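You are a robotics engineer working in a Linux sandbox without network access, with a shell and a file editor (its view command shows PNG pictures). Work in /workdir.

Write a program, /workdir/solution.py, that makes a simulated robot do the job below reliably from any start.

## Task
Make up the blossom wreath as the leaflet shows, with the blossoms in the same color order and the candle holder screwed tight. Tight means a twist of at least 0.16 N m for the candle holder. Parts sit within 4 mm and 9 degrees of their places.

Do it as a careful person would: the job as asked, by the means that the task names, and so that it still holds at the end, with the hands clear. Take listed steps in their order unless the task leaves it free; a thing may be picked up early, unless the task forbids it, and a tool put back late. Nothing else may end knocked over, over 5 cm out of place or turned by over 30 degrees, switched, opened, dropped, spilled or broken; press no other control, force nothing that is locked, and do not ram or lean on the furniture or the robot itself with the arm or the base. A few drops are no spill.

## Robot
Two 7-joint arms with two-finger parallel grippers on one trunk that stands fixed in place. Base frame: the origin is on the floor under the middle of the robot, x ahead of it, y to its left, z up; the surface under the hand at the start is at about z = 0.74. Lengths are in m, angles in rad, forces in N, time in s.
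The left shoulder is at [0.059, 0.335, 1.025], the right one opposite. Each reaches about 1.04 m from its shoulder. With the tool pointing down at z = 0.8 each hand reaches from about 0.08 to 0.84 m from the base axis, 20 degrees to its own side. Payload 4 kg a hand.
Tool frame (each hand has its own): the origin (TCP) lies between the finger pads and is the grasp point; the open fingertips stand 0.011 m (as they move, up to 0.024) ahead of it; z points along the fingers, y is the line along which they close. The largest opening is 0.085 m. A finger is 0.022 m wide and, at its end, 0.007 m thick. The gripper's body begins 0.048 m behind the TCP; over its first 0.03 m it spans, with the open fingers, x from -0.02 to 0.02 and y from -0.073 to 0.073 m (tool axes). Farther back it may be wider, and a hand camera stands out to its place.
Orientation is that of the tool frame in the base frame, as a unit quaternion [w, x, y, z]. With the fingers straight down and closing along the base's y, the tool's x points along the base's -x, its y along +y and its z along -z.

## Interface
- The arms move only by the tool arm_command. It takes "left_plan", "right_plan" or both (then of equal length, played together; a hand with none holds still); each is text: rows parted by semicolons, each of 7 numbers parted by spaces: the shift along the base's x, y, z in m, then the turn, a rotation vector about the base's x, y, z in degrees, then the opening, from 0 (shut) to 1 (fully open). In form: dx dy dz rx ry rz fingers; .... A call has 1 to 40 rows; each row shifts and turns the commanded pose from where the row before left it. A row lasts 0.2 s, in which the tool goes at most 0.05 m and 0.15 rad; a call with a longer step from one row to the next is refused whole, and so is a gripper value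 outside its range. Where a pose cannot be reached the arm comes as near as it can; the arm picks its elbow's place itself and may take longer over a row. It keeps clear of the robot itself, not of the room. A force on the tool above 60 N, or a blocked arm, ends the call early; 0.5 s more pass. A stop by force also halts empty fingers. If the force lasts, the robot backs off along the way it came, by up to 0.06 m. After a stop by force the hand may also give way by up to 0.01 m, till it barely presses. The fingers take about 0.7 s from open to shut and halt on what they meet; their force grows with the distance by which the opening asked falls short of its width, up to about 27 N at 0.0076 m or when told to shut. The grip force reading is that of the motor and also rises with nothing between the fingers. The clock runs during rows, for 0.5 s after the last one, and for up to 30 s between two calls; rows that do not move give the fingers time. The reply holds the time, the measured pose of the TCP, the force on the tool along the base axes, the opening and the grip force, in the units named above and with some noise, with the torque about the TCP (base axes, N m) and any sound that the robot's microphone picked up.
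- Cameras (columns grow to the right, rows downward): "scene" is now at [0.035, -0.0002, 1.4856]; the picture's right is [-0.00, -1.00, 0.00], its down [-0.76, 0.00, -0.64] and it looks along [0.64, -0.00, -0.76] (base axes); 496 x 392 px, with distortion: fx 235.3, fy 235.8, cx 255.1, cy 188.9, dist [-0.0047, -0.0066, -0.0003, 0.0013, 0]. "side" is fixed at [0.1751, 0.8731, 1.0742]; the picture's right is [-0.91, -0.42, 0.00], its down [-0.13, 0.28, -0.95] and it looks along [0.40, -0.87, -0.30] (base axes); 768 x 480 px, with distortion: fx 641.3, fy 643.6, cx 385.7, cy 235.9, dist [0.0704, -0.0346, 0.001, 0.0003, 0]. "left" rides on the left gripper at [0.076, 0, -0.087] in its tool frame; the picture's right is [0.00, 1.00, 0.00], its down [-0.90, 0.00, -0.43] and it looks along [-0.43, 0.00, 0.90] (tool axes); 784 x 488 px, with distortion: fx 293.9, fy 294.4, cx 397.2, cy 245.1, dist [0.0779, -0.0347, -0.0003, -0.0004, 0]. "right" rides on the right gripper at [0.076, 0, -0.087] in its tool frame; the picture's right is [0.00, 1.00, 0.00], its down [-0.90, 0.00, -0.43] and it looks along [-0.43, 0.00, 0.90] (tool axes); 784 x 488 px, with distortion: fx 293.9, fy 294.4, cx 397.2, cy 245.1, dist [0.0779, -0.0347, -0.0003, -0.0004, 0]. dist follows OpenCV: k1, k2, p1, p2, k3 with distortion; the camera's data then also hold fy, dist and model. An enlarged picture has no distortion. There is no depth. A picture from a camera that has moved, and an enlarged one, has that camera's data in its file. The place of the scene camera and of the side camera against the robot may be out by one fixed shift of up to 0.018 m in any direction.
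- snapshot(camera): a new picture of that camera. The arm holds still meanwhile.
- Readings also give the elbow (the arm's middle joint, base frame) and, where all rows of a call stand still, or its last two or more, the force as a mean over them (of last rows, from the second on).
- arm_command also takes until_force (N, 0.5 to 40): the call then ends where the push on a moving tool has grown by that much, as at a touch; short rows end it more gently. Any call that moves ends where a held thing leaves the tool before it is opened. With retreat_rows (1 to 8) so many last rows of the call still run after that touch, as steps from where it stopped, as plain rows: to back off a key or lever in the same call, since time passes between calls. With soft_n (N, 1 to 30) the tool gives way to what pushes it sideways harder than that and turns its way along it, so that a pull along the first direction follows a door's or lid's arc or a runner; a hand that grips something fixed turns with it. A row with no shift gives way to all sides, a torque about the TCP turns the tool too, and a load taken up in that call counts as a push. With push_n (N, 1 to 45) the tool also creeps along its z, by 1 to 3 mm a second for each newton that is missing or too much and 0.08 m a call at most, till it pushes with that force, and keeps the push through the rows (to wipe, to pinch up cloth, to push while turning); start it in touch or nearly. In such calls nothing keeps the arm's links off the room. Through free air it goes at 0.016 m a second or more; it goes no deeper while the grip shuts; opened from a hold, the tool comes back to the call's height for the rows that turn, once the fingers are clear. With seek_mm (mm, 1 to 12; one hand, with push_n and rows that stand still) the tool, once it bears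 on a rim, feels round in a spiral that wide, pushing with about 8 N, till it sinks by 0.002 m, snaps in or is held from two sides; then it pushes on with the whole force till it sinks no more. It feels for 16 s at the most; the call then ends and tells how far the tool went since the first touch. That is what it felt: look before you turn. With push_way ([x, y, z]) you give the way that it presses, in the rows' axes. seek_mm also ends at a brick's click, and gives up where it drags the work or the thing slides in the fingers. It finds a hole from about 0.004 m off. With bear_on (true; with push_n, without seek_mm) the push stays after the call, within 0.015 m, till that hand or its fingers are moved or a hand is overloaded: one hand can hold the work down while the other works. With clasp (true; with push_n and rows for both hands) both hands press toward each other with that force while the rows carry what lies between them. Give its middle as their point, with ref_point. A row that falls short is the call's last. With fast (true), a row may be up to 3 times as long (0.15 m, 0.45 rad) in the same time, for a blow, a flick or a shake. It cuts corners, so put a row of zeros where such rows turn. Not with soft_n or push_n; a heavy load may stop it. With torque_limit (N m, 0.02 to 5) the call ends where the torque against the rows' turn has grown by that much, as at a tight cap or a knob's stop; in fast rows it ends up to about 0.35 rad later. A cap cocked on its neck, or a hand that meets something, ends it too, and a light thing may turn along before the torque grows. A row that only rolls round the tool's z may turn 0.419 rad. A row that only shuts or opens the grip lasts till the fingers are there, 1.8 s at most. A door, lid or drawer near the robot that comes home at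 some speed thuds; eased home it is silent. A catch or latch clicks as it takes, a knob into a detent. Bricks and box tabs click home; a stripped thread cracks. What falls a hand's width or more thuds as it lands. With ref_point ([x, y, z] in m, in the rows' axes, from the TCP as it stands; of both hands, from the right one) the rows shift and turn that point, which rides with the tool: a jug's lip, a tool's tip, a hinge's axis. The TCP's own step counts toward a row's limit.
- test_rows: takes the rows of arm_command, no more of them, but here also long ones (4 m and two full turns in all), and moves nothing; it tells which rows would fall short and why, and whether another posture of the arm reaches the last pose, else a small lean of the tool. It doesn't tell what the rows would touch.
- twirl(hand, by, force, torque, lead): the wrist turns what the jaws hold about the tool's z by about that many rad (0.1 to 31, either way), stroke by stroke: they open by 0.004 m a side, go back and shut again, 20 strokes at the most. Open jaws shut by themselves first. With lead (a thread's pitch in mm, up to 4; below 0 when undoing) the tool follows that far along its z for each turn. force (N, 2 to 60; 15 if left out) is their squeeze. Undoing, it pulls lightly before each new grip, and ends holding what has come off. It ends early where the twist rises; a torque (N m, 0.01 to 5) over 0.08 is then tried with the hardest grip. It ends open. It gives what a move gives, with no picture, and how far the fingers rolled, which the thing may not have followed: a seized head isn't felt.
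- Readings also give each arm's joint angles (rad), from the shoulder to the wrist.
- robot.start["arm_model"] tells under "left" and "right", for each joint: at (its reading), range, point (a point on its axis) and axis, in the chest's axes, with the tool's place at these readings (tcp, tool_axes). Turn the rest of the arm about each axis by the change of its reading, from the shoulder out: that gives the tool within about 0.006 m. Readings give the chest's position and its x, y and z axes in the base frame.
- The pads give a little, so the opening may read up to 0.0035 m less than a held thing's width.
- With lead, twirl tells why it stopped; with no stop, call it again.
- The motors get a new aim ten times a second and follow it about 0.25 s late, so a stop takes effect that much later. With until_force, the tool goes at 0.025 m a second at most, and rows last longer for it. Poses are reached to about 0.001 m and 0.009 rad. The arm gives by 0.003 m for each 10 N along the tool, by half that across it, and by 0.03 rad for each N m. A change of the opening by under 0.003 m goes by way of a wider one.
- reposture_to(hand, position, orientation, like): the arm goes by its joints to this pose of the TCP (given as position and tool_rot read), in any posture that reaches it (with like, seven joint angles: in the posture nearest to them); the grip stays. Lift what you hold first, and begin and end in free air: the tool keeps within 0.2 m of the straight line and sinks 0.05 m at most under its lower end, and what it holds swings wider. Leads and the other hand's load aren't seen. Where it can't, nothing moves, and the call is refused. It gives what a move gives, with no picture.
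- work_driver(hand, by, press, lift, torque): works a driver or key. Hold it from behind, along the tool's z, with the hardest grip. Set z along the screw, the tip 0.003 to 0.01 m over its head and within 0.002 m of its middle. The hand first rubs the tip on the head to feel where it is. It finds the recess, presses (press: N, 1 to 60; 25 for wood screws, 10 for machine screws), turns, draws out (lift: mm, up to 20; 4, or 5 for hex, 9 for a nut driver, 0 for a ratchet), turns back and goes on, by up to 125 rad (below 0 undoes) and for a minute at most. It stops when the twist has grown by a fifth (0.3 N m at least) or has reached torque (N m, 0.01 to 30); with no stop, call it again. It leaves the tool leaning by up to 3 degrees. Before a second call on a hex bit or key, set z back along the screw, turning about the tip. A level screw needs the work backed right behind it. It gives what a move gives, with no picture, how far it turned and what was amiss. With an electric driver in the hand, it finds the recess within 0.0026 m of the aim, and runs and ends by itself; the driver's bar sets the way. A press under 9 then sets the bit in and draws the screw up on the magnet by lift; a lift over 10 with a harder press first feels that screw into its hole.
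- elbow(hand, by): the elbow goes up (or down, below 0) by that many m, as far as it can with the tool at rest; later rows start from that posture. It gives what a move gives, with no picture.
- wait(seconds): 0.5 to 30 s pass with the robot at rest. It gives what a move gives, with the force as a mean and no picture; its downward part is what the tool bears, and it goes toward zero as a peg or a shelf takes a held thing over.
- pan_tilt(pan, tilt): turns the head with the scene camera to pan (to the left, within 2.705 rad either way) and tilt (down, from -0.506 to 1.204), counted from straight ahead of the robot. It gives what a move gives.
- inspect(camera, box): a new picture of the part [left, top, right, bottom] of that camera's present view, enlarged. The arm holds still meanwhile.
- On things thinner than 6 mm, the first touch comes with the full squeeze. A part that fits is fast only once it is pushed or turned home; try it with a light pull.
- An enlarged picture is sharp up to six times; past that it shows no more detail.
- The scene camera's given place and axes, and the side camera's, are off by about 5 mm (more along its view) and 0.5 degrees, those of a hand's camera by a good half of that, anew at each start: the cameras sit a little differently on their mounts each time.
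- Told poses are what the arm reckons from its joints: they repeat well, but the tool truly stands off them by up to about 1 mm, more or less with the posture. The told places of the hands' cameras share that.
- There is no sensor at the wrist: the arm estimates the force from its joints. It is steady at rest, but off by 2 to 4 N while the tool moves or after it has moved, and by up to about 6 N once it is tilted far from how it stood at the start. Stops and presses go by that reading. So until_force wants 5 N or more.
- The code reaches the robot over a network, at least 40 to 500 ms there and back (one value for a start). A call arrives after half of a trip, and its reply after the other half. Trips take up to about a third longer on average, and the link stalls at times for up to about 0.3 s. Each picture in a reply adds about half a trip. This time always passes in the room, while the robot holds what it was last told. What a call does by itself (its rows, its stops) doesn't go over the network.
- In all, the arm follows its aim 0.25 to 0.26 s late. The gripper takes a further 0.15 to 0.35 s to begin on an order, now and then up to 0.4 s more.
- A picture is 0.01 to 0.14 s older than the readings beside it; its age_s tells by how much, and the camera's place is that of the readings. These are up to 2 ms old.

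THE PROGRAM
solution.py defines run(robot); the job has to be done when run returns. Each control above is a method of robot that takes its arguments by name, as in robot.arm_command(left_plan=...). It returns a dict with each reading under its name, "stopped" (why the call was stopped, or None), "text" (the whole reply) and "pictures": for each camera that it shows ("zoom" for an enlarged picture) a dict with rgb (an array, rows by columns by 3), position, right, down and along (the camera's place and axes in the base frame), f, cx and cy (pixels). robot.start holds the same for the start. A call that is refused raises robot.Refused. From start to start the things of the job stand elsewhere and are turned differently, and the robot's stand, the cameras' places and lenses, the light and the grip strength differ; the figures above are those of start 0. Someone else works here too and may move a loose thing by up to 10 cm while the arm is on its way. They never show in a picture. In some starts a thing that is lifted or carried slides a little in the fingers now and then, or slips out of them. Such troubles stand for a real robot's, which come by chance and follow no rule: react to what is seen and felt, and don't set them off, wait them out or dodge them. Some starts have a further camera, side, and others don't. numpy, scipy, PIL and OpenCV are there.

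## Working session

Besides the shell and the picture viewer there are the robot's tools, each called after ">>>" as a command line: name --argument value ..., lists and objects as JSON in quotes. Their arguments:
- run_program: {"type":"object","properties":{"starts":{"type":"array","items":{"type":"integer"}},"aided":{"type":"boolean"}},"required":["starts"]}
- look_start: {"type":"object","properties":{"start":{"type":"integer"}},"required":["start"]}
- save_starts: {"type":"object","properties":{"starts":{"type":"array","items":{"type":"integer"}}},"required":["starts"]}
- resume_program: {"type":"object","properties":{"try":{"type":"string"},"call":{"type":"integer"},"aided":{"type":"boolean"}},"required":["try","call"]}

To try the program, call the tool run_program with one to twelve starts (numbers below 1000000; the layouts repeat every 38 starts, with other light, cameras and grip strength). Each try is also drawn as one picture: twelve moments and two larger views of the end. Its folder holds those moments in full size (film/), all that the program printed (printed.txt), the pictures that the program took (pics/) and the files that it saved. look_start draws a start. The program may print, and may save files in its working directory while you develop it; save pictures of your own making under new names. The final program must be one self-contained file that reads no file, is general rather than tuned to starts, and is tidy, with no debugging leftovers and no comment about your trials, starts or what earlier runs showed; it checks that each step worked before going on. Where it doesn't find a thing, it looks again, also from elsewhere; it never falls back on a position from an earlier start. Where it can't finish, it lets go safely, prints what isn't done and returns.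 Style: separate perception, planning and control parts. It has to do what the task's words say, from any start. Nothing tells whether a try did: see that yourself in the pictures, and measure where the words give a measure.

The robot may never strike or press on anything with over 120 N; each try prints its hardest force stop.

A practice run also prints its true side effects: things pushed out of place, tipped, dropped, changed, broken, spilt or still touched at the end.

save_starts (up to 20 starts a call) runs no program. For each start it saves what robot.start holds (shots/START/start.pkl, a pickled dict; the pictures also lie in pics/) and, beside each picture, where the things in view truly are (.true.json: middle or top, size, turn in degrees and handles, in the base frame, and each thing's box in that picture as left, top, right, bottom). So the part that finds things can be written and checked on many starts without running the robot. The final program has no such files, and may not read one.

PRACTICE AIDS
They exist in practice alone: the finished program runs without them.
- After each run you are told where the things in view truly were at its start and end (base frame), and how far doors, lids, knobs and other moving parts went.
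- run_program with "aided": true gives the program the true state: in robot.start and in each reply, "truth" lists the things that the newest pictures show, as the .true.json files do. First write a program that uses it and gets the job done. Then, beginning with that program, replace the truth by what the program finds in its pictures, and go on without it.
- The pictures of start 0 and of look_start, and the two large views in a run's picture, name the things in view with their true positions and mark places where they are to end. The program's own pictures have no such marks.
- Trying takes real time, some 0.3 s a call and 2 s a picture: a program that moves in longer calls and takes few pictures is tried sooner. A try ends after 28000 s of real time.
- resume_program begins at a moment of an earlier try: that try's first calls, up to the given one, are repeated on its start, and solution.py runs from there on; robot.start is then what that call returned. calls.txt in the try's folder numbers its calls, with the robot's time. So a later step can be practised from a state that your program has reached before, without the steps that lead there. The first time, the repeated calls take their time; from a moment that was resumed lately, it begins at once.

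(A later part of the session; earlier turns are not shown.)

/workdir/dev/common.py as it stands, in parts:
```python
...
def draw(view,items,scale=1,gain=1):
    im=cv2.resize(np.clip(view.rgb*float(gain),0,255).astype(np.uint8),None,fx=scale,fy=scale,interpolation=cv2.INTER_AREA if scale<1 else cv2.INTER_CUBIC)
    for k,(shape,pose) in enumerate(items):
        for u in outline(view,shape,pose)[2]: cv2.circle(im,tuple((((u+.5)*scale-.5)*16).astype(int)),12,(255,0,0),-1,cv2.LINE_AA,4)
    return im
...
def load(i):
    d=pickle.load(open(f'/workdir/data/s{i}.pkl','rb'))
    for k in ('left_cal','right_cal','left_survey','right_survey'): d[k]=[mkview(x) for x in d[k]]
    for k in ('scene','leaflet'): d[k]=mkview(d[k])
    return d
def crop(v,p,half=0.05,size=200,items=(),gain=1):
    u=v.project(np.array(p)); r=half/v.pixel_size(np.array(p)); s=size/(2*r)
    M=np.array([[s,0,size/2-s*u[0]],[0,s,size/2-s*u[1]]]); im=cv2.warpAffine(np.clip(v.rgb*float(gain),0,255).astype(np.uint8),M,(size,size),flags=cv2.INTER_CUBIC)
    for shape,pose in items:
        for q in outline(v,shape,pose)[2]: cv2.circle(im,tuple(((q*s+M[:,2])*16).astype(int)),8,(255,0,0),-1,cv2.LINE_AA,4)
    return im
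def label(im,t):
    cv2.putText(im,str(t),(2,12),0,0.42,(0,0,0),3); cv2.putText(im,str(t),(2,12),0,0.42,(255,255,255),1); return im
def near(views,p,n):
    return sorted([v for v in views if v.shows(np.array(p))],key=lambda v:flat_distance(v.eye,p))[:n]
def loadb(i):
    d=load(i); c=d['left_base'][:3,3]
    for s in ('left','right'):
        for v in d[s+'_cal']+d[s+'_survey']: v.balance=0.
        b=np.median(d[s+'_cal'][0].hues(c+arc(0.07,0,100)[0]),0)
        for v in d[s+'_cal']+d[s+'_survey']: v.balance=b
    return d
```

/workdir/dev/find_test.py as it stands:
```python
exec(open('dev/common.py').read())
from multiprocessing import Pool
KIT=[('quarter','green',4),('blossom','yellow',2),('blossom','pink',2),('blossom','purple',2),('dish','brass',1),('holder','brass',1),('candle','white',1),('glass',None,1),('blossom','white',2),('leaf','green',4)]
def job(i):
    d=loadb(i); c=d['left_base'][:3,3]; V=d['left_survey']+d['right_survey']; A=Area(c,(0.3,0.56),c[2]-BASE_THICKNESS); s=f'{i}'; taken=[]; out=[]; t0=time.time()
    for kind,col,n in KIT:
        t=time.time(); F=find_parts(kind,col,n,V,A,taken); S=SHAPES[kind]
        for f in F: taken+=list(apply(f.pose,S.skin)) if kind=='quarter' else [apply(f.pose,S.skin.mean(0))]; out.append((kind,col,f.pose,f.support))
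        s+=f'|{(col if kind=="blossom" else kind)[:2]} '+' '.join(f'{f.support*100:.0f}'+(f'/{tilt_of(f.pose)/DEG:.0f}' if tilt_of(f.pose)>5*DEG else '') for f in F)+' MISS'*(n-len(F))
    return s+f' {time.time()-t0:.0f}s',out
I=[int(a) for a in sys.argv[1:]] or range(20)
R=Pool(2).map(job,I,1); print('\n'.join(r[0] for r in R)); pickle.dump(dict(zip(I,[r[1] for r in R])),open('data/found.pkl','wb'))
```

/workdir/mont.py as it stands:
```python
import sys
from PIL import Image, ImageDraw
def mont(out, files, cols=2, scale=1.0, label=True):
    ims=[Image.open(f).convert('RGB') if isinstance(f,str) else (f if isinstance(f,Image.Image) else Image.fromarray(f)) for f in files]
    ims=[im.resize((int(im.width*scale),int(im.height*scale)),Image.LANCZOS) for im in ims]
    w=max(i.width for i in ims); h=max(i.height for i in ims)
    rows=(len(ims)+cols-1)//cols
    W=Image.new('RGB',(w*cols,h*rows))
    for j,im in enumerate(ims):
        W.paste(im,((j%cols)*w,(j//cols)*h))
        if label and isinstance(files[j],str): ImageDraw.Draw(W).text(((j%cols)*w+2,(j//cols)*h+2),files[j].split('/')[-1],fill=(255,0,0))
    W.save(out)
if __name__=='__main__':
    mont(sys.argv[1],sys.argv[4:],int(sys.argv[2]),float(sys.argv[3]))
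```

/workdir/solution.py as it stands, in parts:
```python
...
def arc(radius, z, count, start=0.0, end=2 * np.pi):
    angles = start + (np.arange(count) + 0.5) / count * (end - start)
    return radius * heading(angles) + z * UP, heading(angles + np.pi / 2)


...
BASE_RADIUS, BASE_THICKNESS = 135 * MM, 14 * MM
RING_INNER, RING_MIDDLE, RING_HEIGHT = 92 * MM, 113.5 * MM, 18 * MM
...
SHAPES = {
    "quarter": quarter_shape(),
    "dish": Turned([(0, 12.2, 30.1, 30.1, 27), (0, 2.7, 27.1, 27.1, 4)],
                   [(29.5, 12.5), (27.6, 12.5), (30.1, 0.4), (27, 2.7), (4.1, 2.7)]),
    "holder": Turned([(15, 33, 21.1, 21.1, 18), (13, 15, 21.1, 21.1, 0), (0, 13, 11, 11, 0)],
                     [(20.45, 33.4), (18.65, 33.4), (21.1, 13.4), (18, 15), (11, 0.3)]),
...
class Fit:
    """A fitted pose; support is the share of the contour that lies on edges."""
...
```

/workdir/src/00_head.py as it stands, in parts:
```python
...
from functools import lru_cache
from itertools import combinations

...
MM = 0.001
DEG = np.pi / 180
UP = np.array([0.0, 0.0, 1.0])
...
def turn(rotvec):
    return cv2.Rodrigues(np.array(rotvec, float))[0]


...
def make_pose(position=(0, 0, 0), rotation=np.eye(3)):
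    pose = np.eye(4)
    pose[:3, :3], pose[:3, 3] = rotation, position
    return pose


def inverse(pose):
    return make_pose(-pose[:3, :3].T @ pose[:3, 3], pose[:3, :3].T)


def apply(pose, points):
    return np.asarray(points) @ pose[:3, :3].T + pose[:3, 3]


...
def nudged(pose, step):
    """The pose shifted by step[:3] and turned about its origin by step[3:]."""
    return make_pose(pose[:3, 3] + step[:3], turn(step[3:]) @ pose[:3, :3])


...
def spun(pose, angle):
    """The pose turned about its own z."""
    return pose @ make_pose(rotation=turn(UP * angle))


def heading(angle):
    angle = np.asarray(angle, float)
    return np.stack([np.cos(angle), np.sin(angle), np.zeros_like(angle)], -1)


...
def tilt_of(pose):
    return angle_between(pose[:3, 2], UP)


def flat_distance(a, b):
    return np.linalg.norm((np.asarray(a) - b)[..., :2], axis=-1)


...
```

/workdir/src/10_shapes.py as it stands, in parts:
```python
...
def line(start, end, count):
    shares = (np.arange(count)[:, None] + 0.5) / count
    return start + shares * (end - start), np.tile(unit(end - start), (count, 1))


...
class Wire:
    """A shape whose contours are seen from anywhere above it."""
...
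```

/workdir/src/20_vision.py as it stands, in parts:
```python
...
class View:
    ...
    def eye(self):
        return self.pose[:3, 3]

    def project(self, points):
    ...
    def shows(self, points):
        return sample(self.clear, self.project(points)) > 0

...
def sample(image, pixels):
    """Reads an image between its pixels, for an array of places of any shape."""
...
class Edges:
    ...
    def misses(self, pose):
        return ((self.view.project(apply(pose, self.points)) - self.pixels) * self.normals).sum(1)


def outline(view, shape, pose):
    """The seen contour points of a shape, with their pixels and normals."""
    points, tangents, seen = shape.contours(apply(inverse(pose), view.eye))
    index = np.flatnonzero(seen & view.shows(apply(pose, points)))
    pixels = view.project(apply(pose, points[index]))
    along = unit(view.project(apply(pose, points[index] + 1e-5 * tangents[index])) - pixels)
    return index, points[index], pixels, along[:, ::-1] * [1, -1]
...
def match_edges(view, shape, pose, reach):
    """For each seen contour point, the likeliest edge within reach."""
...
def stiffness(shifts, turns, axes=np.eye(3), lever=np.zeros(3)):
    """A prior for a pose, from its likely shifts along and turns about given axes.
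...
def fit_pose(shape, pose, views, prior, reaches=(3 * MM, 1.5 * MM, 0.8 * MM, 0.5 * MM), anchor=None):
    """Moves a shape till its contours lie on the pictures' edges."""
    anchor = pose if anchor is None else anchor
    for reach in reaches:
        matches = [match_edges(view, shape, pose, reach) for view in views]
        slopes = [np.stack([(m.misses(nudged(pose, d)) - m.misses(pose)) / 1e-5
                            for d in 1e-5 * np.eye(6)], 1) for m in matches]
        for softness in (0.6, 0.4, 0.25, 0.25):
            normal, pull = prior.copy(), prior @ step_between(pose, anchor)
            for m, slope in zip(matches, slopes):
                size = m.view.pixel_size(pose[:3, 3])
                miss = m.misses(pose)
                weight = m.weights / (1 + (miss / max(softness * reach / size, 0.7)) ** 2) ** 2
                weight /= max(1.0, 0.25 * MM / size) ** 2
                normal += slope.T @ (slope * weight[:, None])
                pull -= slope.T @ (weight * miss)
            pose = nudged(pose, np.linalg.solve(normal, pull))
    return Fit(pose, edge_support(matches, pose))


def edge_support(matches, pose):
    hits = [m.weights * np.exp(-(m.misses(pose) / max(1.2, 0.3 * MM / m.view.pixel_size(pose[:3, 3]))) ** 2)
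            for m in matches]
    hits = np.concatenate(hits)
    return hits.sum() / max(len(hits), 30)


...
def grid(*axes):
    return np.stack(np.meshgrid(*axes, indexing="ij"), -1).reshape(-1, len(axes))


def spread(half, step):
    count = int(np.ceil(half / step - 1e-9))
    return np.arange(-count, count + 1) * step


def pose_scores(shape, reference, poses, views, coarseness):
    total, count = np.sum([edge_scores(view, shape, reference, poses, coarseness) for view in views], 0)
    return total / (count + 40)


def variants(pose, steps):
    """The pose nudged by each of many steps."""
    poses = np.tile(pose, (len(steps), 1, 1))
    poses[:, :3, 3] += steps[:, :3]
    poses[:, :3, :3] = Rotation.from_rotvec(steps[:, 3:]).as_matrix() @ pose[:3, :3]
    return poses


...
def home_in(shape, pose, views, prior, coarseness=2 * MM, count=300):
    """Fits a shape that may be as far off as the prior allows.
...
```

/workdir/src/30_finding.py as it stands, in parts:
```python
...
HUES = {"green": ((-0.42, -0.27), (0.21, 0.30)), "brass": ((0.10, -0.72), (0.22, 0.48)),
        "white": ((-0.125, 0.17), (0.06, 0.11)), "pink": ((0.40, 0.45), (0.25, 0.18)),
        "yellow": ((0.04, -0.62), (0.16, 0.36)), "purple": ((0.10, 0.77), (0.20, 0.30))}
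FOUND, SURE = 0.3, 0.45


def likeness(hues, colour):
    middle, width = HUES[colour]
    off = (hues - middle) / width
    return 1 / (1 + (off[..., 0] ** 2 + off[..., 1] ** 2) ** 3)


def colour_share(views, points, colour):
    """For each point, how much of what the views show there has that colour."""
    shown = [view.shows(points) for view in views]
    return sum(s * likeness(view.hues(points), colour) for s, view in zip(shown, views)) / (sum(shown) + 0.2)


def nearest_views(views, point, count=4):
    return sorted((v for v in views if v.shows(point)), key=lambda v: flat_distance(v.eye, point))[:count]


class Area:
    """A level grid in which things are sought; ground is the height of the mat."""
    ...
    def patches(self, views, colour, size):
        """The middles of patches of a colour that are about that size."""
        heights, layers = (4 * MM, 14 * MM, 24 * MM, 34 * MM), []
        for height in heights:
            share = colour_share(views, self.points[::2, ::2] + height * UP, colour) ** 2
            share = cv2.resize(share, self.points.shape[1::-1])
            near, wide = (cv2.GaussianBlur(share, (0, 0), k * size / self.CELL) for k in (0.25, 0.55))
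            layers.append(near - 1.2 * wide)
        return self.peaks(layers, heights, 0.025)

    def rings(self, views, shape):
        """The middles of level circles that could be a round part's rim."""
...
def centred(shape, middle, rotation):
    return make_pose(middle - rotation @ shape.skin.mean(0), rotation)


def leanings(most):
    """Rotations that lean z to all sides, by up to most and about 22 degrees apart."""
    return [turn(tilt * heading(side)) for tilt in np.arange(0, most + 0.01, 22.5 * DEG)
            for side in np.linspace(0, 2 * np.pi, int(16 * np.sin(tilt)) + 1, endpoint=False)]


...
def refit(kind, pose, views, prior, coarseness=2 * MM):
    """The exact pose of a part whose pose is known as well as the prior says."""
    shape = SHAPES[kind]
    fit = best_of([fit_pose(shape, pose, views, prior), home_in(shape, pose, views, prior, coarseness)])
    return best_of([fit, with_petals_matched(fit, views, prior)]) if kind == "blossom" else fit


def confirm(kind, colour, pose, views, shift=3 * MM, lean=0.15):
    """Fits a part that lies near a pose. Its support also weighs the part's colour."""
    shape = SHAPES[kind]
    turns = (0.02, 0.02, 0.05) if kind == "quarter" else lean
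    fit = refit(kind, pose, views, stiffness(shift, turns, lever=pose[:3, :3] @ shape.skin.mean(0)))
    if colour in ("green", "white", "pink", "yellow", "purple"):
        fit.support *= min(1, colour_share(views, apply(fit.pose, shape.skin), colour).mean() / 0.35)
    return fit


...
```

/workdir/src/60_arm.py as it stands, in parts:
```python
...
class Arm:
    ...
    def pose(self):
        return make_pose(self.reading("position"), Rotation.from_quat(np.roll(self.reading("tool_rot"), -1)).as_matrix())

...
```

```bash
cd /workdir && python - <<'E'
s=open('src/20_vision.py').read()
s=s.replace('''- self.pixels) * self.normals).sum(1)
''','''- self.pixels) * self.normals).sum(1)

    def slopes(self, pose):
        """How the misses change as the pose is nudged."""
        places = apply(pose, self.points)
        moves = (self.view.project(places + 1e-5 * np.eye(3)[:, None]) - self.view.project(places)) / 1e-5
        by_shift = (moves * self.normals).sum(-1).T
        return np.c_[by_shift, np.cross(places - pose[:3, 3], by_shift)]
''')
s=s.replace('''        slopes = [np.stack([(m.misses(nudged(pose, d)) - m.misses(pose)) / 1e-5
                            for d in 1e-5 * np.eye(6)], 1) for m in matches]
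''','''        slopes = [m.slopes(pose) for m in matches]
''')
open('src/20_vision.py','w').write(s)
E
echo "cv2.setNumThreads(1)" >> dev/common.py
python dev/find_test.py 2>&1 | tail -22
```

```text
0|qu 86 53 52 48|ye 79 78|pi 81 80|pu 76 75|di 65|ho 67|ca 69|gl 59|wh 75 MISS|le 73 70 69 56/50 93s
1|qu 79 53 49 49|ye 75 74|pi 77 72|pu 78 45/53|di 52/9|ho 70|ca 56|gl 61|wh 77 74|le 69 65 64 61 39s
2|qu 84 82 49 46|ye 72 69/52|pi 79 68|pu 76 66|di 56|ho 64|ca 72|gl 58|wh 62 62|le 69 61 61 60 38s
3|qu 85 84 55 48|ye 74 74|pi 77 66|pu 74 71|di 46/9|ho 59|ca 72|gl 62|wh 71 MISS|le 68 68 64 62 54s
4|qu 82 53 49 47|ye 73 72|pi 74 70|pu 73 73|di 57|ho 64|ca 54|gl 56|wh 69 68|le 67 67 60 56 30s
5|qu 87 85 52 50|ye 78 76|pi 73 65|pu 76 70|di 52/9|ho 67|ca 63|gl 62|wh 73 MISS|le 71 68 64 63 61s
6|qu 86 53 47 45|ye 75 69|pi 71/52 70|pu 70 69|di 60|ho 58/56|ca 71|gl 52|wh 66 65|le 68 66 65 59/38 52s
7|qu 81 54 53 49|ye 77 76|pi 76 71|pu 80 77|di 64|ho  MISS|ca 73|gl 58|wh 77 74|le 69 67 66 66 36s
8|qu 77 76 48 48|ye 76 72|pi 74 73/42|pu 72 69|di 62|ho 55|ca 68|gl 59|wh 68 66|le 67/11 66 61/13 60 27s
9|qu 85 83 51 50|ye 73 72|pi 74 30/149|pu 76 74|di 46/12|ho 68|ca 73|gl 62|wh 69 MISS|le 67 66 65 62 50s
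10|qu 90 85 48 46|ye 75 73|pi 77 72|pu 76 75|di 63|ho 64|ca 71|gl 54|wh 76 74|le 69 69 61 59/50 38s
11|qu 78 47 46 45|ye 70 69|pi 68 65|pu 70 63/6|di 52|ho 58|ca 63|gl 46|wh 76 67|le 64 61 59 57 20s
12|qu 87 54 52 51|ye 72 56|pi 67 66|pu 81 66|di 49/11|ho 71|ca 76|gl 62|wh 65 62|le 65 63 62 56 19s
13|qu 81 52 51 47|ye 73 69|pi 78 70|pu 67 46/52|di 68|ho 69|ca 71|gl 63|wh 68 68|le 64 63 63 61 26s
14|qu 88 56 51 49|ye 79 78|pi 79 75|pu 79 74|di 60|ho 44/46|ca 74|gl 64|wh 78 MISS|le 75 72 70 66 60s
15|qu 82 48 48 47|ye 78 75|pi 78 76|pu 79 77|di 56|ho 59|ca 57|gl 53|wh 80 78|le 73 71 68 68 28s
16|qu 81 79 57 47|ye 78 77|pi 80 80|pu 74 74|di 59|ho 63|ca 66|gl 54|wh 75 71|le 73 69 66 63 28s
17|qu 86 53 53 47|ye 78 77|pi 80 69|pu 76 72|di 65|ho 69|ca 76|gl 65|wh 75 71|le 72 67 66 64 25s
18|qu 90 57 54 51|ye 72 45|pi 75 72|pu 78 78|di 62|ho 62|ca 70|gl 61|wh 75 MISS|le 74 71 66 64 64s
19|qu 88 54 53 50|ye 75 48|pi 80 68|pu 77 76|di 61|ho  MISS|ca 74|gl 62|wh 72 MISS|le 70 67/36 65 64 57s
```

```bash
cd /workdir && cat > dev/t.py <<'E'
exec(open('dev/common.py').read())
F=pickle.load(open('data/found.pkl','rb')); ims=[]
for i,k,lim in ((0,'quarter',0.5),(18,'blossom',0.5),(19,'blossom',0.5),(12,'blossom',0.57),(9,'blossom',0.4),(1,'blossom',0.5),(13,'blossom',0.5),(14,'holder',1),(7,'candle',1)):
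    d=loadb(i); V=d['left_survey']+d['right_survey']; S=SHAPES[k]
    for kind,col,T,s in F[i]:
        if kind==k and s<lim:
            p=apply(T,S.skin.mean(0)); ims+=[label(crop(v,p,0.11 if k=='quarter' else 0.04,220,[(S,T)],1.2),(i,col)) for v in near(V,p,2)]
for i in (0,3,5,9,14,18,19):
    d=loadb(i); V=d['left_survey']+d['right_survey']; c=d['left_base'][:3,3]; A=Area(c,(0.3,0.56),c[2]-BASE_THICKNESS); P=np.array(A.patches(V,'white',0.05))
    print(i,[(len(near(V,np.array(t['centre'])+[0,0,.01],9)),int(flat_distance(P,t['centre']).argmin()),int(flat_distance(P,t['centre']).min()*1000)) for t in (d['start'][7],d['start'][13])],len(P))
mont('v/a.png',ims,6)
E
python dev/t.py
```

```text
0 [(4, 7, 12), (4, 19, 92)] 30
3 [(4, 7, 12), (4, 10, 10)] 37
5 [(4, 5, 9), (4, 7, 12)] 40
9 [(3, 10, 8), (4, 5, 14)] 41
14 [(4, 8, 11), (4, 10, 13)] 28
18 [(4, 9, 11), (4, 10, 13)] 31
19 [(4, 7, 10), (4, 9, 9)] 32
```

View /workdir/v/a.png

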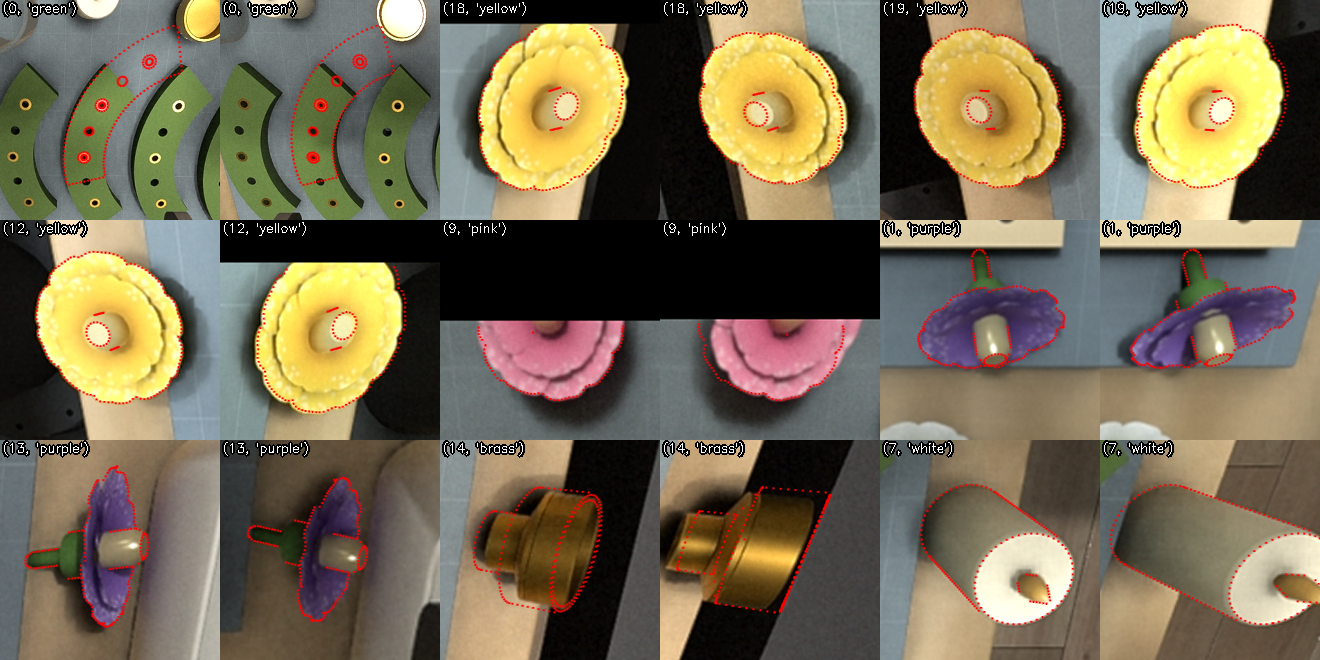

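```bash
cd /workdir && python - <<'E'
s=open('src/30_finding.py').read()
s=s.replace('''FOUND, SURE = 0.3, 0.45
''','''BLOSSOM_COLOURS = ("white", "pink", "yellow", "purple")
# The support from which a fit leaves no doubt, and the share of it that will do.
SURE = {"quarter": 0.62, "blossom": 0.55, "leaf": 0.48, "dish": 0.42, "holder": 0.5, "candle": 0.45, "glass": 0.36}
FAIR = 0.7


@dataclass(eq=False)
class Part:
    kind: str
    colour: str
    pose: np.ndarray = None

    @property
    def shape(self):
        return SHAPES[self.kind]

    @property
    def middle(self):
        return apply(self.pose, self.shape.skin.mean(0))

    @property
    def hulls(self):
        return [apply(self.pose, hull) for hull in self.shape.hulls]

    def covers(self, place):
        spots = apply(self.pose, self.shape.skin) if self.kind == "quarter" else self.middle[None]
        return np.linalg.norm((spots - place) * [1, 1, 0.7], axis=1).min() < (0.012 if len(spots) > 1 else 0.024)
''')
s=s.replace('''    return sorted((v for v in views if v.shows(point)), key=lambda v: flat_distance(v.eye, point))[:count]
''','''    around = point + arc(0.035, 0, 12)[0]
    return sorted((v for v in views if v.shows(around).mean() > 0.45),
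                  key=lambda v: flat_distance(v.eye, point) - 0.4 * v.shows(around).mean())[:count]
''')
s=s.replace("heights, layers = (4 * MM, 14 * MM, 24 * MM, 34 * MM), []","heights, layers = np.arange(4, 55, 10) * MM, []")
a=s.index('def confirm')
s=s[:a]+'''def blossom_colour(hues):
    """The blossom colour that is nearest to most of the hues."""
    red, blue = np.median(hues, 0)
    if blue > 0.3 and red > -0.03:
        return "purple" if blue - red > 0.38 else "pink"
    return "yellow" if blue < -0.17 else "white"


def confirm(part, pose, views, shift=3 * MM, lean=0.15):
    """Fits a part that lies near a pose. A fit on the wrong colour has no support."""
    shape, poses = part.shape, [pose]
    if part.kind == "quarter":
        centre = make_pose(-RING_MIDDLE * heading(0))
        poses += [spun(pose @ centre, slide * DEG) @ inverse(centre) for slide in (-30, -15, 15, 30)]
        pose = poses[pose_scores(shape, pose, np.array(poses), views, 2.5 * MM).argmax()]
        lean /= 3
    fit = refit(part.kind, pose, views, stiffness(shift, lean, lever=pose[:3, :3] @ shape.skin.mean(0)))
    skin = apply(fit.pose, shape.skin)
    hues = np.concatenate([view.hues(skin)[view.shows(skin)] for view in views] + [np.zeros((1, 2))])
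    if (likeness(hues, "green").mean() > 0.4) != (part.colour == "green") and part.kind != "glass":
        fit.support = 0.0
    if part.kind == "blossom" and blossom_colour(hues) != part.colour:
        fit.support = 0.0
    return fit


def trials_at(part, middle, views, most_lean):
    """For each lean of a part, its pose that best matches a patch of colour."""
    shape = part.shape
    spins = {"quarter": np.arange(0, 360, 6), "leaf": np.arange(0, 72, 14.4)}.get(part.kind, np.zeros(1)) * DEG
    across = spread(0.021, 7 * MM) if part.kind == "quarter" else spread(8 * MM, 4 * MM)
    sight = np.mean([view.eye for view in views], 0) - middle
    shifts = grid(across, across, spread(12 * MM, 6 * MM)) @ np.r_[np.eye(3)[:2], [sight / sight[2]]]
    for leaning in leanings(most_lean):
        poses = np.concatenate([variants(centred(shape, middle, leaning @ turn(UP * spin)),
                                         np.pad(shifts, ((0, 0), (0, 3)))) for spin in spins])
        skins = shape.skin[::2] @ poses[:, :3, :3].transpose(0, 2, 1) + poses[:, None, :3, 3]
        shares = colour_share(views, skins, part.colour).mean(1)
        likely = np.argsort(-shares)[:70]
        scores = pose_scores(shape, poses[likely[0]], poses[likely], views, 2 * MM) * (0.5 + shares[likely])
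        yield Fit(poses[likely[scores.argmax()]], scores.max())


def trial_poses(part, views, area, known, tipped):
    """Rough poses in which a part might lie, the likeliest first."""
    shape, trials = part.shape, []

    def worthwhile(places, count):
        return [place for place in places
                if len(nearest_views(views, place)) > 1 and not any(other.covers(place) for other in known)][:count]

    turned = part.kind in ("dish", "holder", "candle", "glass")
    if turned:
        trials += [Fit(centred(shape, place, np.eye(3)), 9) for place in worthwhile(area.rings(views, shape), 4)]
    if part.colour in HUES and (tipped or not turned):
        for place in worthwhile(area.patches(views, part.colour, 0.04 if tipped else 0.055), 12 if tipped else 24):
            most_lean = 135 * DEG if tipped and part.kind != "quarter" else 0
            trials += sorted(trials_at(part, place, nearest_views(views, place, 3), most_lean),
                             key=lambda fit: -fit.support)[:5]
    return [fit.pose for fit in sorted(trials, key=lambda fit: -fit.support)]


def find_parts(sought, known, views, area):
    """Gives a pose to each sought part that the views show, and tells which are still missing.

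    Parts that stand are sought first, then those that lie tipped.
    """
    missing, known = list(sought), list(known)
    for tipped in (False, True):
        for kind, colour in dict.fromkeys((part.kind, part.colour) for part in missing):
            alike = [part for part in missing if (part.kind, part.colour) == (kind, colour)]
            doubtful = []

            def is_free(pose):
                return not any(other.covers(Part(kind, colour, pose).middle) for other in known)

            def accept(fit):
                if alike and is_free(fit.pose):
                    known.append(alike.pop(0))
                    known[-1].pose = fit.pose
                    missing.remove(known[-1])

            poses = filter(is_free, trial_poses(alike[0], views, area, known, tipped))
            for pose in islice(poses, 2 * len(alike) + 6):
                near = nearest_views(views, Part(kind, colour, pose).middle)
                if alike and len(near) > 1:
                    fit = confirm(alike[0], pose, near)
                    if fit.support > SURE[kind] + 0.1 * tipped:
                        accept(fit)
                    elif tipped and fit.support > FAIR * SURE[kind]:
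                        doubtful.append(fit)
            for fit in sorted(doubtful, key=lambda f: -f.support):
                accept(fit)
    return missing
'''
open('src/30_finding.py','w').write(s)
E
sed -i 's/from itertools import combinations/from itertools import combinations, islice/' src/00_head.py
cat > dev/find_test.py <<'E'
exec(open('dev/common.py').read())
from multiprocessing import Pool
KIT=[('quarter','green',4),('dish','brass',1),('holder','brass',1),('candle','white',1),('glass','clear',1),('blossom','yellow',2),('blossom','pink',2),('blossom','purple',2),('blossom','white',2),('leaf','green',4)]
def job(i):
    d=loadb(i); c=d['left_base'][:3,3]; V=d['left_survey']+d['right_survey']; A=Area(c,(0.3,0.56),c[2]-BASE_THICKNESS); s=f'{i}'; t0=time.time()
    P=[Part(k,col) for k,col,n in KIT for _ in range(n)]; find_parts(P,[],V,A); last=None; H=[]
    for p in P:
        if (p.kind,p.colour)!=last: s+='|'+(p.colour if p.kind=='blossom' else p.kind)[:2]; last=(p.kind,p.colour)
        if p.pose is None: s+=' MISS'; continue
        vs=nearest_views(V,p.middle); su=edge_support([match_edges(v,p.shape,p.pose,0.0005) for v in vs],p.pose); t=tilt_of(p.pose)/DEG
        s+=f' {su*100:.0f}'+(f'/{t:.0f}' if t>5 else '')
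        if p.kind=='blossom': H+=[(p.colour,*np.median(v.hues(apply(p.pose,p.shape.skin)),0)) for v in vs[:2]]
    return s+f' {time.time()-t0:.0f}s',[(p.kind,p.colour,p.pose) for p in P],H
I=[int(a) for a in sys.argv[1:]] or range(20)
R=Pool(2).map(job,I,1); print('\n'.join(r[0] for r in R))
if len(I)==20: pickle.dump(dict(zip(I,[r[1] for r in R])),open('data/found.pkl','wb'))
for c in BLOSSOM_COLOURS: h=np.array([x[1:] for r in R for x in r[2] if x[0]==c]); print(c,h.min(0),h.max(0))
E
python dev/find_test.py 2>&1 | tail -24
```

```text
0|qu 87 86 86 87|di 65|ho 67|ca 69|gl 59|ye 78 79|pi 80 81|pu 76 75|wh 75 MISS|le 69 70 72 56/50 66s
1|qu 79 78 79 80|di 52/9|ho 69|ca 59|gl 61|ye 74 74|pi 72 77|pu 78 45/53|wh 74 77|le 64 63 69 65 26s
2|qu 84 87 82 86|di 56|ho 64|ca 72|gl 58|ye 73 69/52|pi 64 79|pu 66 76|wh 62 62|le 61 69 60 62 37s
3|qu 85 88 88 84|di 47/9|ho 59|ca 72|gl 62|ye 74 74|pi 65/5 77|pu 74 71|wh 71 71|le 66 67 62 64 20s
4|qu 87 84 82 86|di 57|ho 64|ca 55|gl 56|ye 72 73|pi 70 74|pu 75 73|wh 70 68|le 67 66 57 60 20s
5|qu 89 88 87 85|di 52/9|ho 67|ca 63|gl 62|ye 76 78|pi 73 65|pu 69 76|wh 73 74|le 68 71 64 64 29s
6|qu 89 86 90 90|di 60|ho 57/56|ca 71|gl 52|ye 76 69|pi 70 71/52|pu 70 69|wh 66 65|le 68 64 65 59/38 73s
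7|qu 86 90 81 88|di 64|ho 62|ca 73|gl 58|ye 77 76|pi 71 76|pu 80 77|wh 77 74|le 68 69 66 66 33s
8|qu 77 75 78 79|di 62|ho 55|ca 68|gl 59|ye 72 76|pi 74 73/42|pu 69 71|wh 68 66|le 67 67/11 60 59/14 56s
9|qu 80 89 84 88|di 46/12|ho 66|ca 73|gl 62|ye 72 76|pi 74 77|pu 76 74|wh 71 69|le 62 67 64 67 37s
10|qu 89 89 88 82|di 63|ho 64|ca 71|gl 65|ye 73 75|pi 72 77|pu 76 75|wh 74 76|le 61 69 69 59/50 61s
11|qu 80 79 78 79|di 53|ho 58|ca 66|gl 26/15|ye 69 69|pi 66 68|pu 70 63/6|wh 76 70|le 61 59 64 57 34s
12|qu 91 87 91 91|di 50/11|ho 71|ca 75|gl 62|ye 56 72|pi 66 67|pu 66 81|wh 62 66|le 65 63 56 54 28s
13|qu 83 85 81 84|di 68|ho 69|ca 71|gl 63|ye 73 69|pi 74 70|pu 67 46/52|wh 68 68|le 63 64 62 62 44s
14|qu 88 87 85 88|di 59|ho 61/56|ca 74|gl 64|ye 79 78|pi 75 82|pu 74 79|wh 74 78|le 70 75 72 67 47s
15|qu 81 84 82 83|di 56|ho 59|ca 57|gl 53|ye 76 78|pi 76 78|pu 78 79|wh 80 78|le 68 68 71 72 29s
16|qu 81 79 83 83|di 59|ho 63|ca 66|gl 54|ye 78 77|pi 79 80|pu 74 74|wh 71 75|le 73 69 64 66 26s
17|qu 89 90 86 89|di 64|ho 69|ca 76|gl 65|ye 77 78|pi 69 80|pu 72 81|wh 71 75|le 66 71 65 66 22s
18|qu 89 90 86 89|di 61|ho 63|ca 70|gl 61|ye 72 49|pi 75 72|pu 78 77|wh 75 68|le 71 74 62 64 44s
19|qu 88 89 91 90|di 61|ho 60|ca 74|gl 62|ye 75 51|pi 80 68|pu 76 77|wh 78 72|le 65 69 64 67/36 40s
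white [-0.1418  0.1534] [-0.1242  0.2096]
pink [0.295  0.4113] [0.3789 0.4521]
yellow [-0.0123 -0.6169] [ 0.0417 -0.4554]
purple [0.0638 0.69  ] [0.1149 0.7693]
```

```bash
cd /workdir && cat > dev/t.py <<'E'
exec(open('dev/common.py').read())
def sheet(w,h):
    C=np.array([[0,w/2,0],[0,-w/2,0],[0,-w/2,h],[0,w/2,h]]); return Wire([line(a,b,25) for a,b in zip(C,np.roll(C,-1,0))])
ims=[]
for i in (0,11):
    d=loadb(i); c=d['left_base'][:3,3]; V=[d['scene'],d['leaflet']]+d['left_survey'][:4]+d['right_survey'][:4]
    best=[]
    for w,h in ((0.42,0.297),(0.40,0.283),(0.42,0.31),(0.41,0.3),(0.4,0.3)):
        S=sheet(w,h); G=grid(np.arange(0.15,0.26,0.008),spread(0.16,0.008),spread(14,2),(10,15,20,25))
        P=np.tile(np.eye(4),(len(G),1,1)); P[:,:2,3]=c[:2]+G[:,:2]; P[:,2,3]=0.742; P[:,:3,:3]=Rotation.from_euler('ZY',G[:,2:],degrees=True).as_matrix()
        sc=np.concatenate([pose_scores(S,P[0],p,V[:1],0.005) for p in np.array_split(P,20)]); f=home_in(S,P[sc.argmax()],V,stiffness(0.008,0.04),0.005)
        best.append((f.support,w,h,f.pose)); print(i,w,h,round(sc.max(),2),round(f.support,2),f.pose[:3,3]-c,Rotation.from_matrix(f.pose[:3,:3]).as_euler('ZYX',degrees=True))
    _,w,h,T=max(best,key=lambda b:b[0]); ims+=[draw(v,[(sheet(w,h),T)],1 if k<2 else 0.63) for k,v in enumerate([V[0],V[1],V[7]])]
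mont('v/a.png',ims,3)
d=loadb(11); c=d['left_base'][:3,3]; V=d['left_survey']+d['right_survey']; A=Area(c,(0.3,0.56),c[2]-BASE_THICKNESS); p=Part('glass','clear')
for T in trial_poses(p,V,A,[],False): f=confirm(p,T,nearest_views(V,T[:3,3]+0.057*UP)); print(T[:3,3]-c,f.support,[round(v.shows(apply(T,p.shape.rims[0])).mean(),1) for v in nearest_views(V,T[:3,3]+0.057*UP)])
E
python dev/t.py
```

```text
0 0.42 0.297 0.48 0.52 [ 0.2157  0.0356 -0.025 ] [-5.214  25.3394  0.332 ]
0 0.4 0.283 0.38 0.4 [ 0.2106  0.0242 -0.016 ] [-5.7881 16.5828 -0.3703]
0 0.42 0.31 0.46 0.51 [ 0.2121  0.0354 -0.0166] [-5.1052 28.6781  0.3111]
0 0.41 0.3 0.49 0.47 [ 0.1944  0.0317 -0.0179] [-0.4498 28.0891  2.6575]
0 0.4 0.3 0.42 0.46 [ 0.2147  0.0222 -0.0252] [-5.8247 28.7432 -0.3642]
11 0.42 0.297 0.42 0.58 [ 0.1534  0.0506 -0.0289] [-1.0882 30.6244 -1.5319]
11 0.4 0.283 0.35 0.49 [ 0.173   0.0412 -0.016 ] [ 1.7759 17.3475 -0.2005]
11 0.42 0.31 0.34 0.44 [ 0.1537  0.0504 -0.0302] [-1.1093 14.1099 -2.2938]
11 0.41 0.3 0.43 0.49 [ 0.1537  0.046  -0.03  ] [-1.0379 23.074  -1.6498]
11 0.4 0.3 0.45 0.43 [ 0.1516  0.0407 -0.0274] [ 0.0117 21.6801 -1.4973]
[-0.032 -0.292 -0.021] 0.26168140479386326 [np.float64(1.0), np.float64(1.0)]
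[-0.068  0.122 -0.014] 0.1264755828258362 [np.float64(1.0), np.float64(1.0)]
[-0.066  0.188 -0.014] 0.1326057411800738 [np.float64(1.0), np.float64(1.0), np.float64(0.8), np.float64(0.6)]
[ 0.052 -0.438 -0.014] 0.2228672859598711 [np.float64(1.0), np.float64(1.0), np.float64(0.5)]
```

View /workdir/v/a.png

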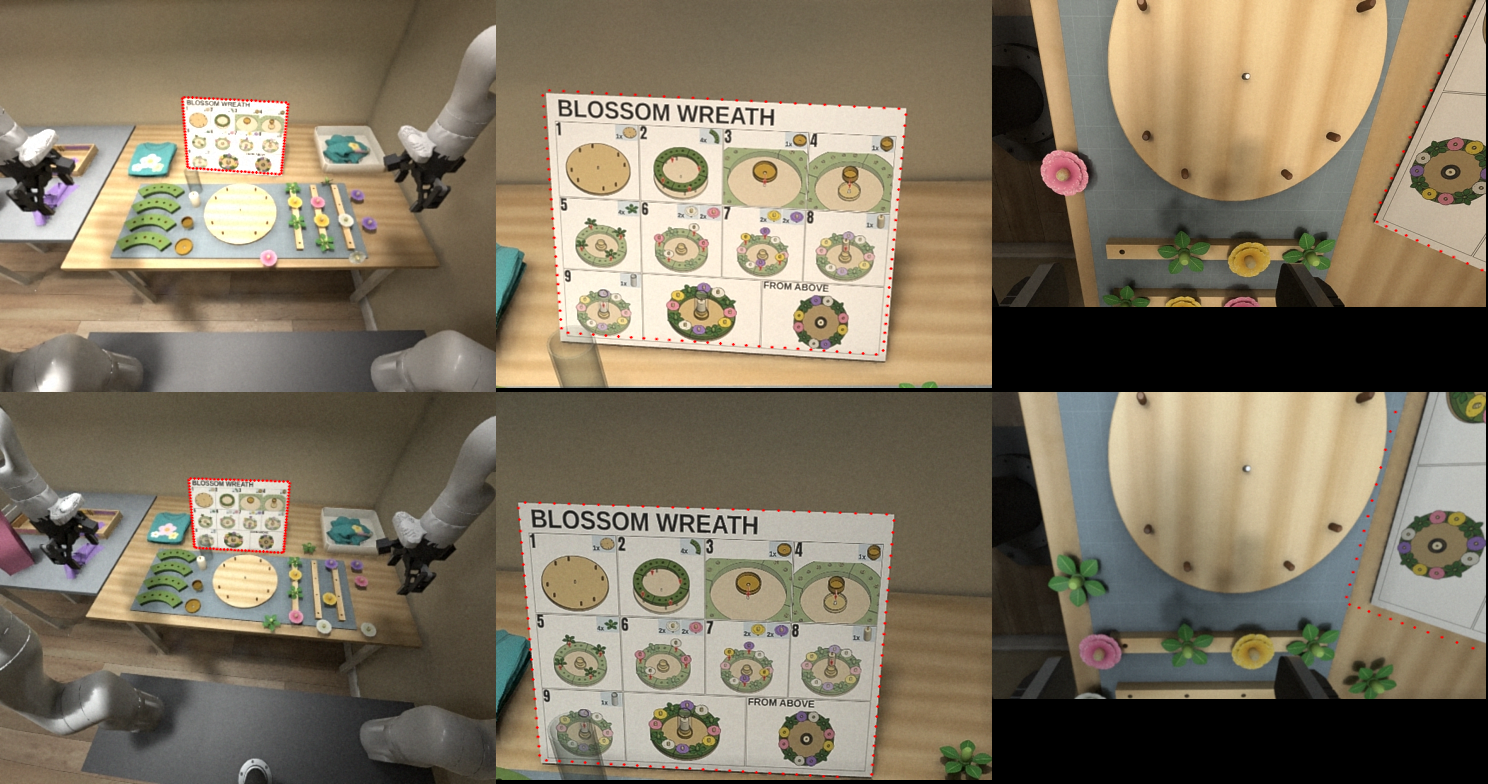

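```bash
cd /workdir && cat > dev/t.py <<'E'
exec(open('dev/common.py').read())
def sheet(w,h):
    C=np.array([[0,w/2,0],[0,-w/2,0],[0,-w/2,h],[0,w/2,h]]); return Wire([line(a,b,25) for a,b in zip(C,np.roll(C,-1,0))]),C
ims=[];X=[]
for i in range(20):
    d=loadb(i); c=d['left_base'][:3,3]; W=d['scene']; Z=d['leaflet']; W.balance=0.
    W.balance=Z.balance=np.median(W.hues(c+arc(0.07,0,100)[0]),0)
    g=cv2.GaussianBlur(Z.rgb[...,2],(0,0),1); th=0.82*np.percentile(g,92); m=cv2.morphologyEx(np.uint8(g>th),cv2.MORPH_CLOSE,np.ones((7,7)))
    cs=max(cv2.findContours(m,cv2.RETR_EXTERNAL,cv2.CHAIN_APPROX_SIMPLE)[0],key=cv2.contourArea); q=cv2.approxPolyN(cs.astype(np.float32),4).reshape(4,2)
    q=q[np.argsort(-np.arctan2(*(q-q.mean(0)).T[::-1]))]
    def P(x): return make_pose([c[0]+x[0],c[1]+x[1],0.746],Rotation.from_euler('ZY',x[2:4]).as_matrix())
    r=least_squares(lambda x:(Z.project(apply(P(x),sheet(*x[4:])[1]))-q).ravel(),[0.2,0,0,0.3,0.4,0.28]); X.append(np.r_[r.x,r.cost]); x=r.x
    f=home_in(sheet(0.4,0.283)[0],P(x),d['left_survey'][:4]+d['right_survey'][:4]+d['left_cal'][:2]+d['right_cal'][:2],stiffness(0.008,0.04),0.004)
    if i<7: print(X[-1],round(f.support,2),f.pose[:3,3]-c,Rotation.from_matrix(f.pose[:3,:3]).as_euler('ZYX',degrees=True).round(1))
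    G=grid([0],np.linspace(0.03,-0.2,320),np.linspace(0.1,0,140)).reshape(320,140,3).transpose(1,0,2)
    ims.append(label(np.ascontiguousarray(sample(Z.rgb,Z.project(apply(P(x),G)))),i))
print(np.median(X,0),np.std(X,0)); mont('v/a.png',ims,5)
E
python dev/t.py
```

```text
[ 0.1946  0.0334 -0.0847  0.5347  0.416   0.297   0.1335] 0.72 [ 0.211   0.0254 -0.0163] [-5.4 30.   0.1]
[0.1963 0.0355 0.13   0.5041 0.4186 0.2975 3.0218] 0.66 [ 0.2088  0.0423 -0.0161] [ 6.2 30.  -0.1]
[ 0.1793  0.0537 -0.0868  0.541   0.417   0.2969  0.4339] 0.72 [ 0.198   0.0429 -0.0169] [-5.3 30.2  0.3]
[ 0.1849 -0.0908 -0.0052  1.0494  0.4332  0.3332 74.8103] 0.71 [ 0.1782 -0.0957 -0.0169] [-2.3 59.6 -0.3]
[ 0.1941 -0.0591  0.1738  0.519   0.413   0.2948  0.1917] 0.65 [ 0.2051 -0.0411 -0.0174] [ 9.8 30.4 -0.3]
[ 0.1518 -0.004   0.0253  0.5224  0.4129  0.2962  3.6696] 0.46 [ 0.1497 -0.0059 -0.0141] [ 0.9 30.6  0.9]
[  0.1817   0.0953  -0.0722   1.2141   0.4652   0.3931 154.0752] 0.61 [ 0.1665  0.1022 -0.0169] [-0.6 69.6 -0. ]
[ 0.1895 -0.0031 -0.0094  0.5263  0.4174  0.2976  0.4095] [ 0.0158  0.0528  0.0849  0.2021  0.0128  0.0227 44.3979]
```

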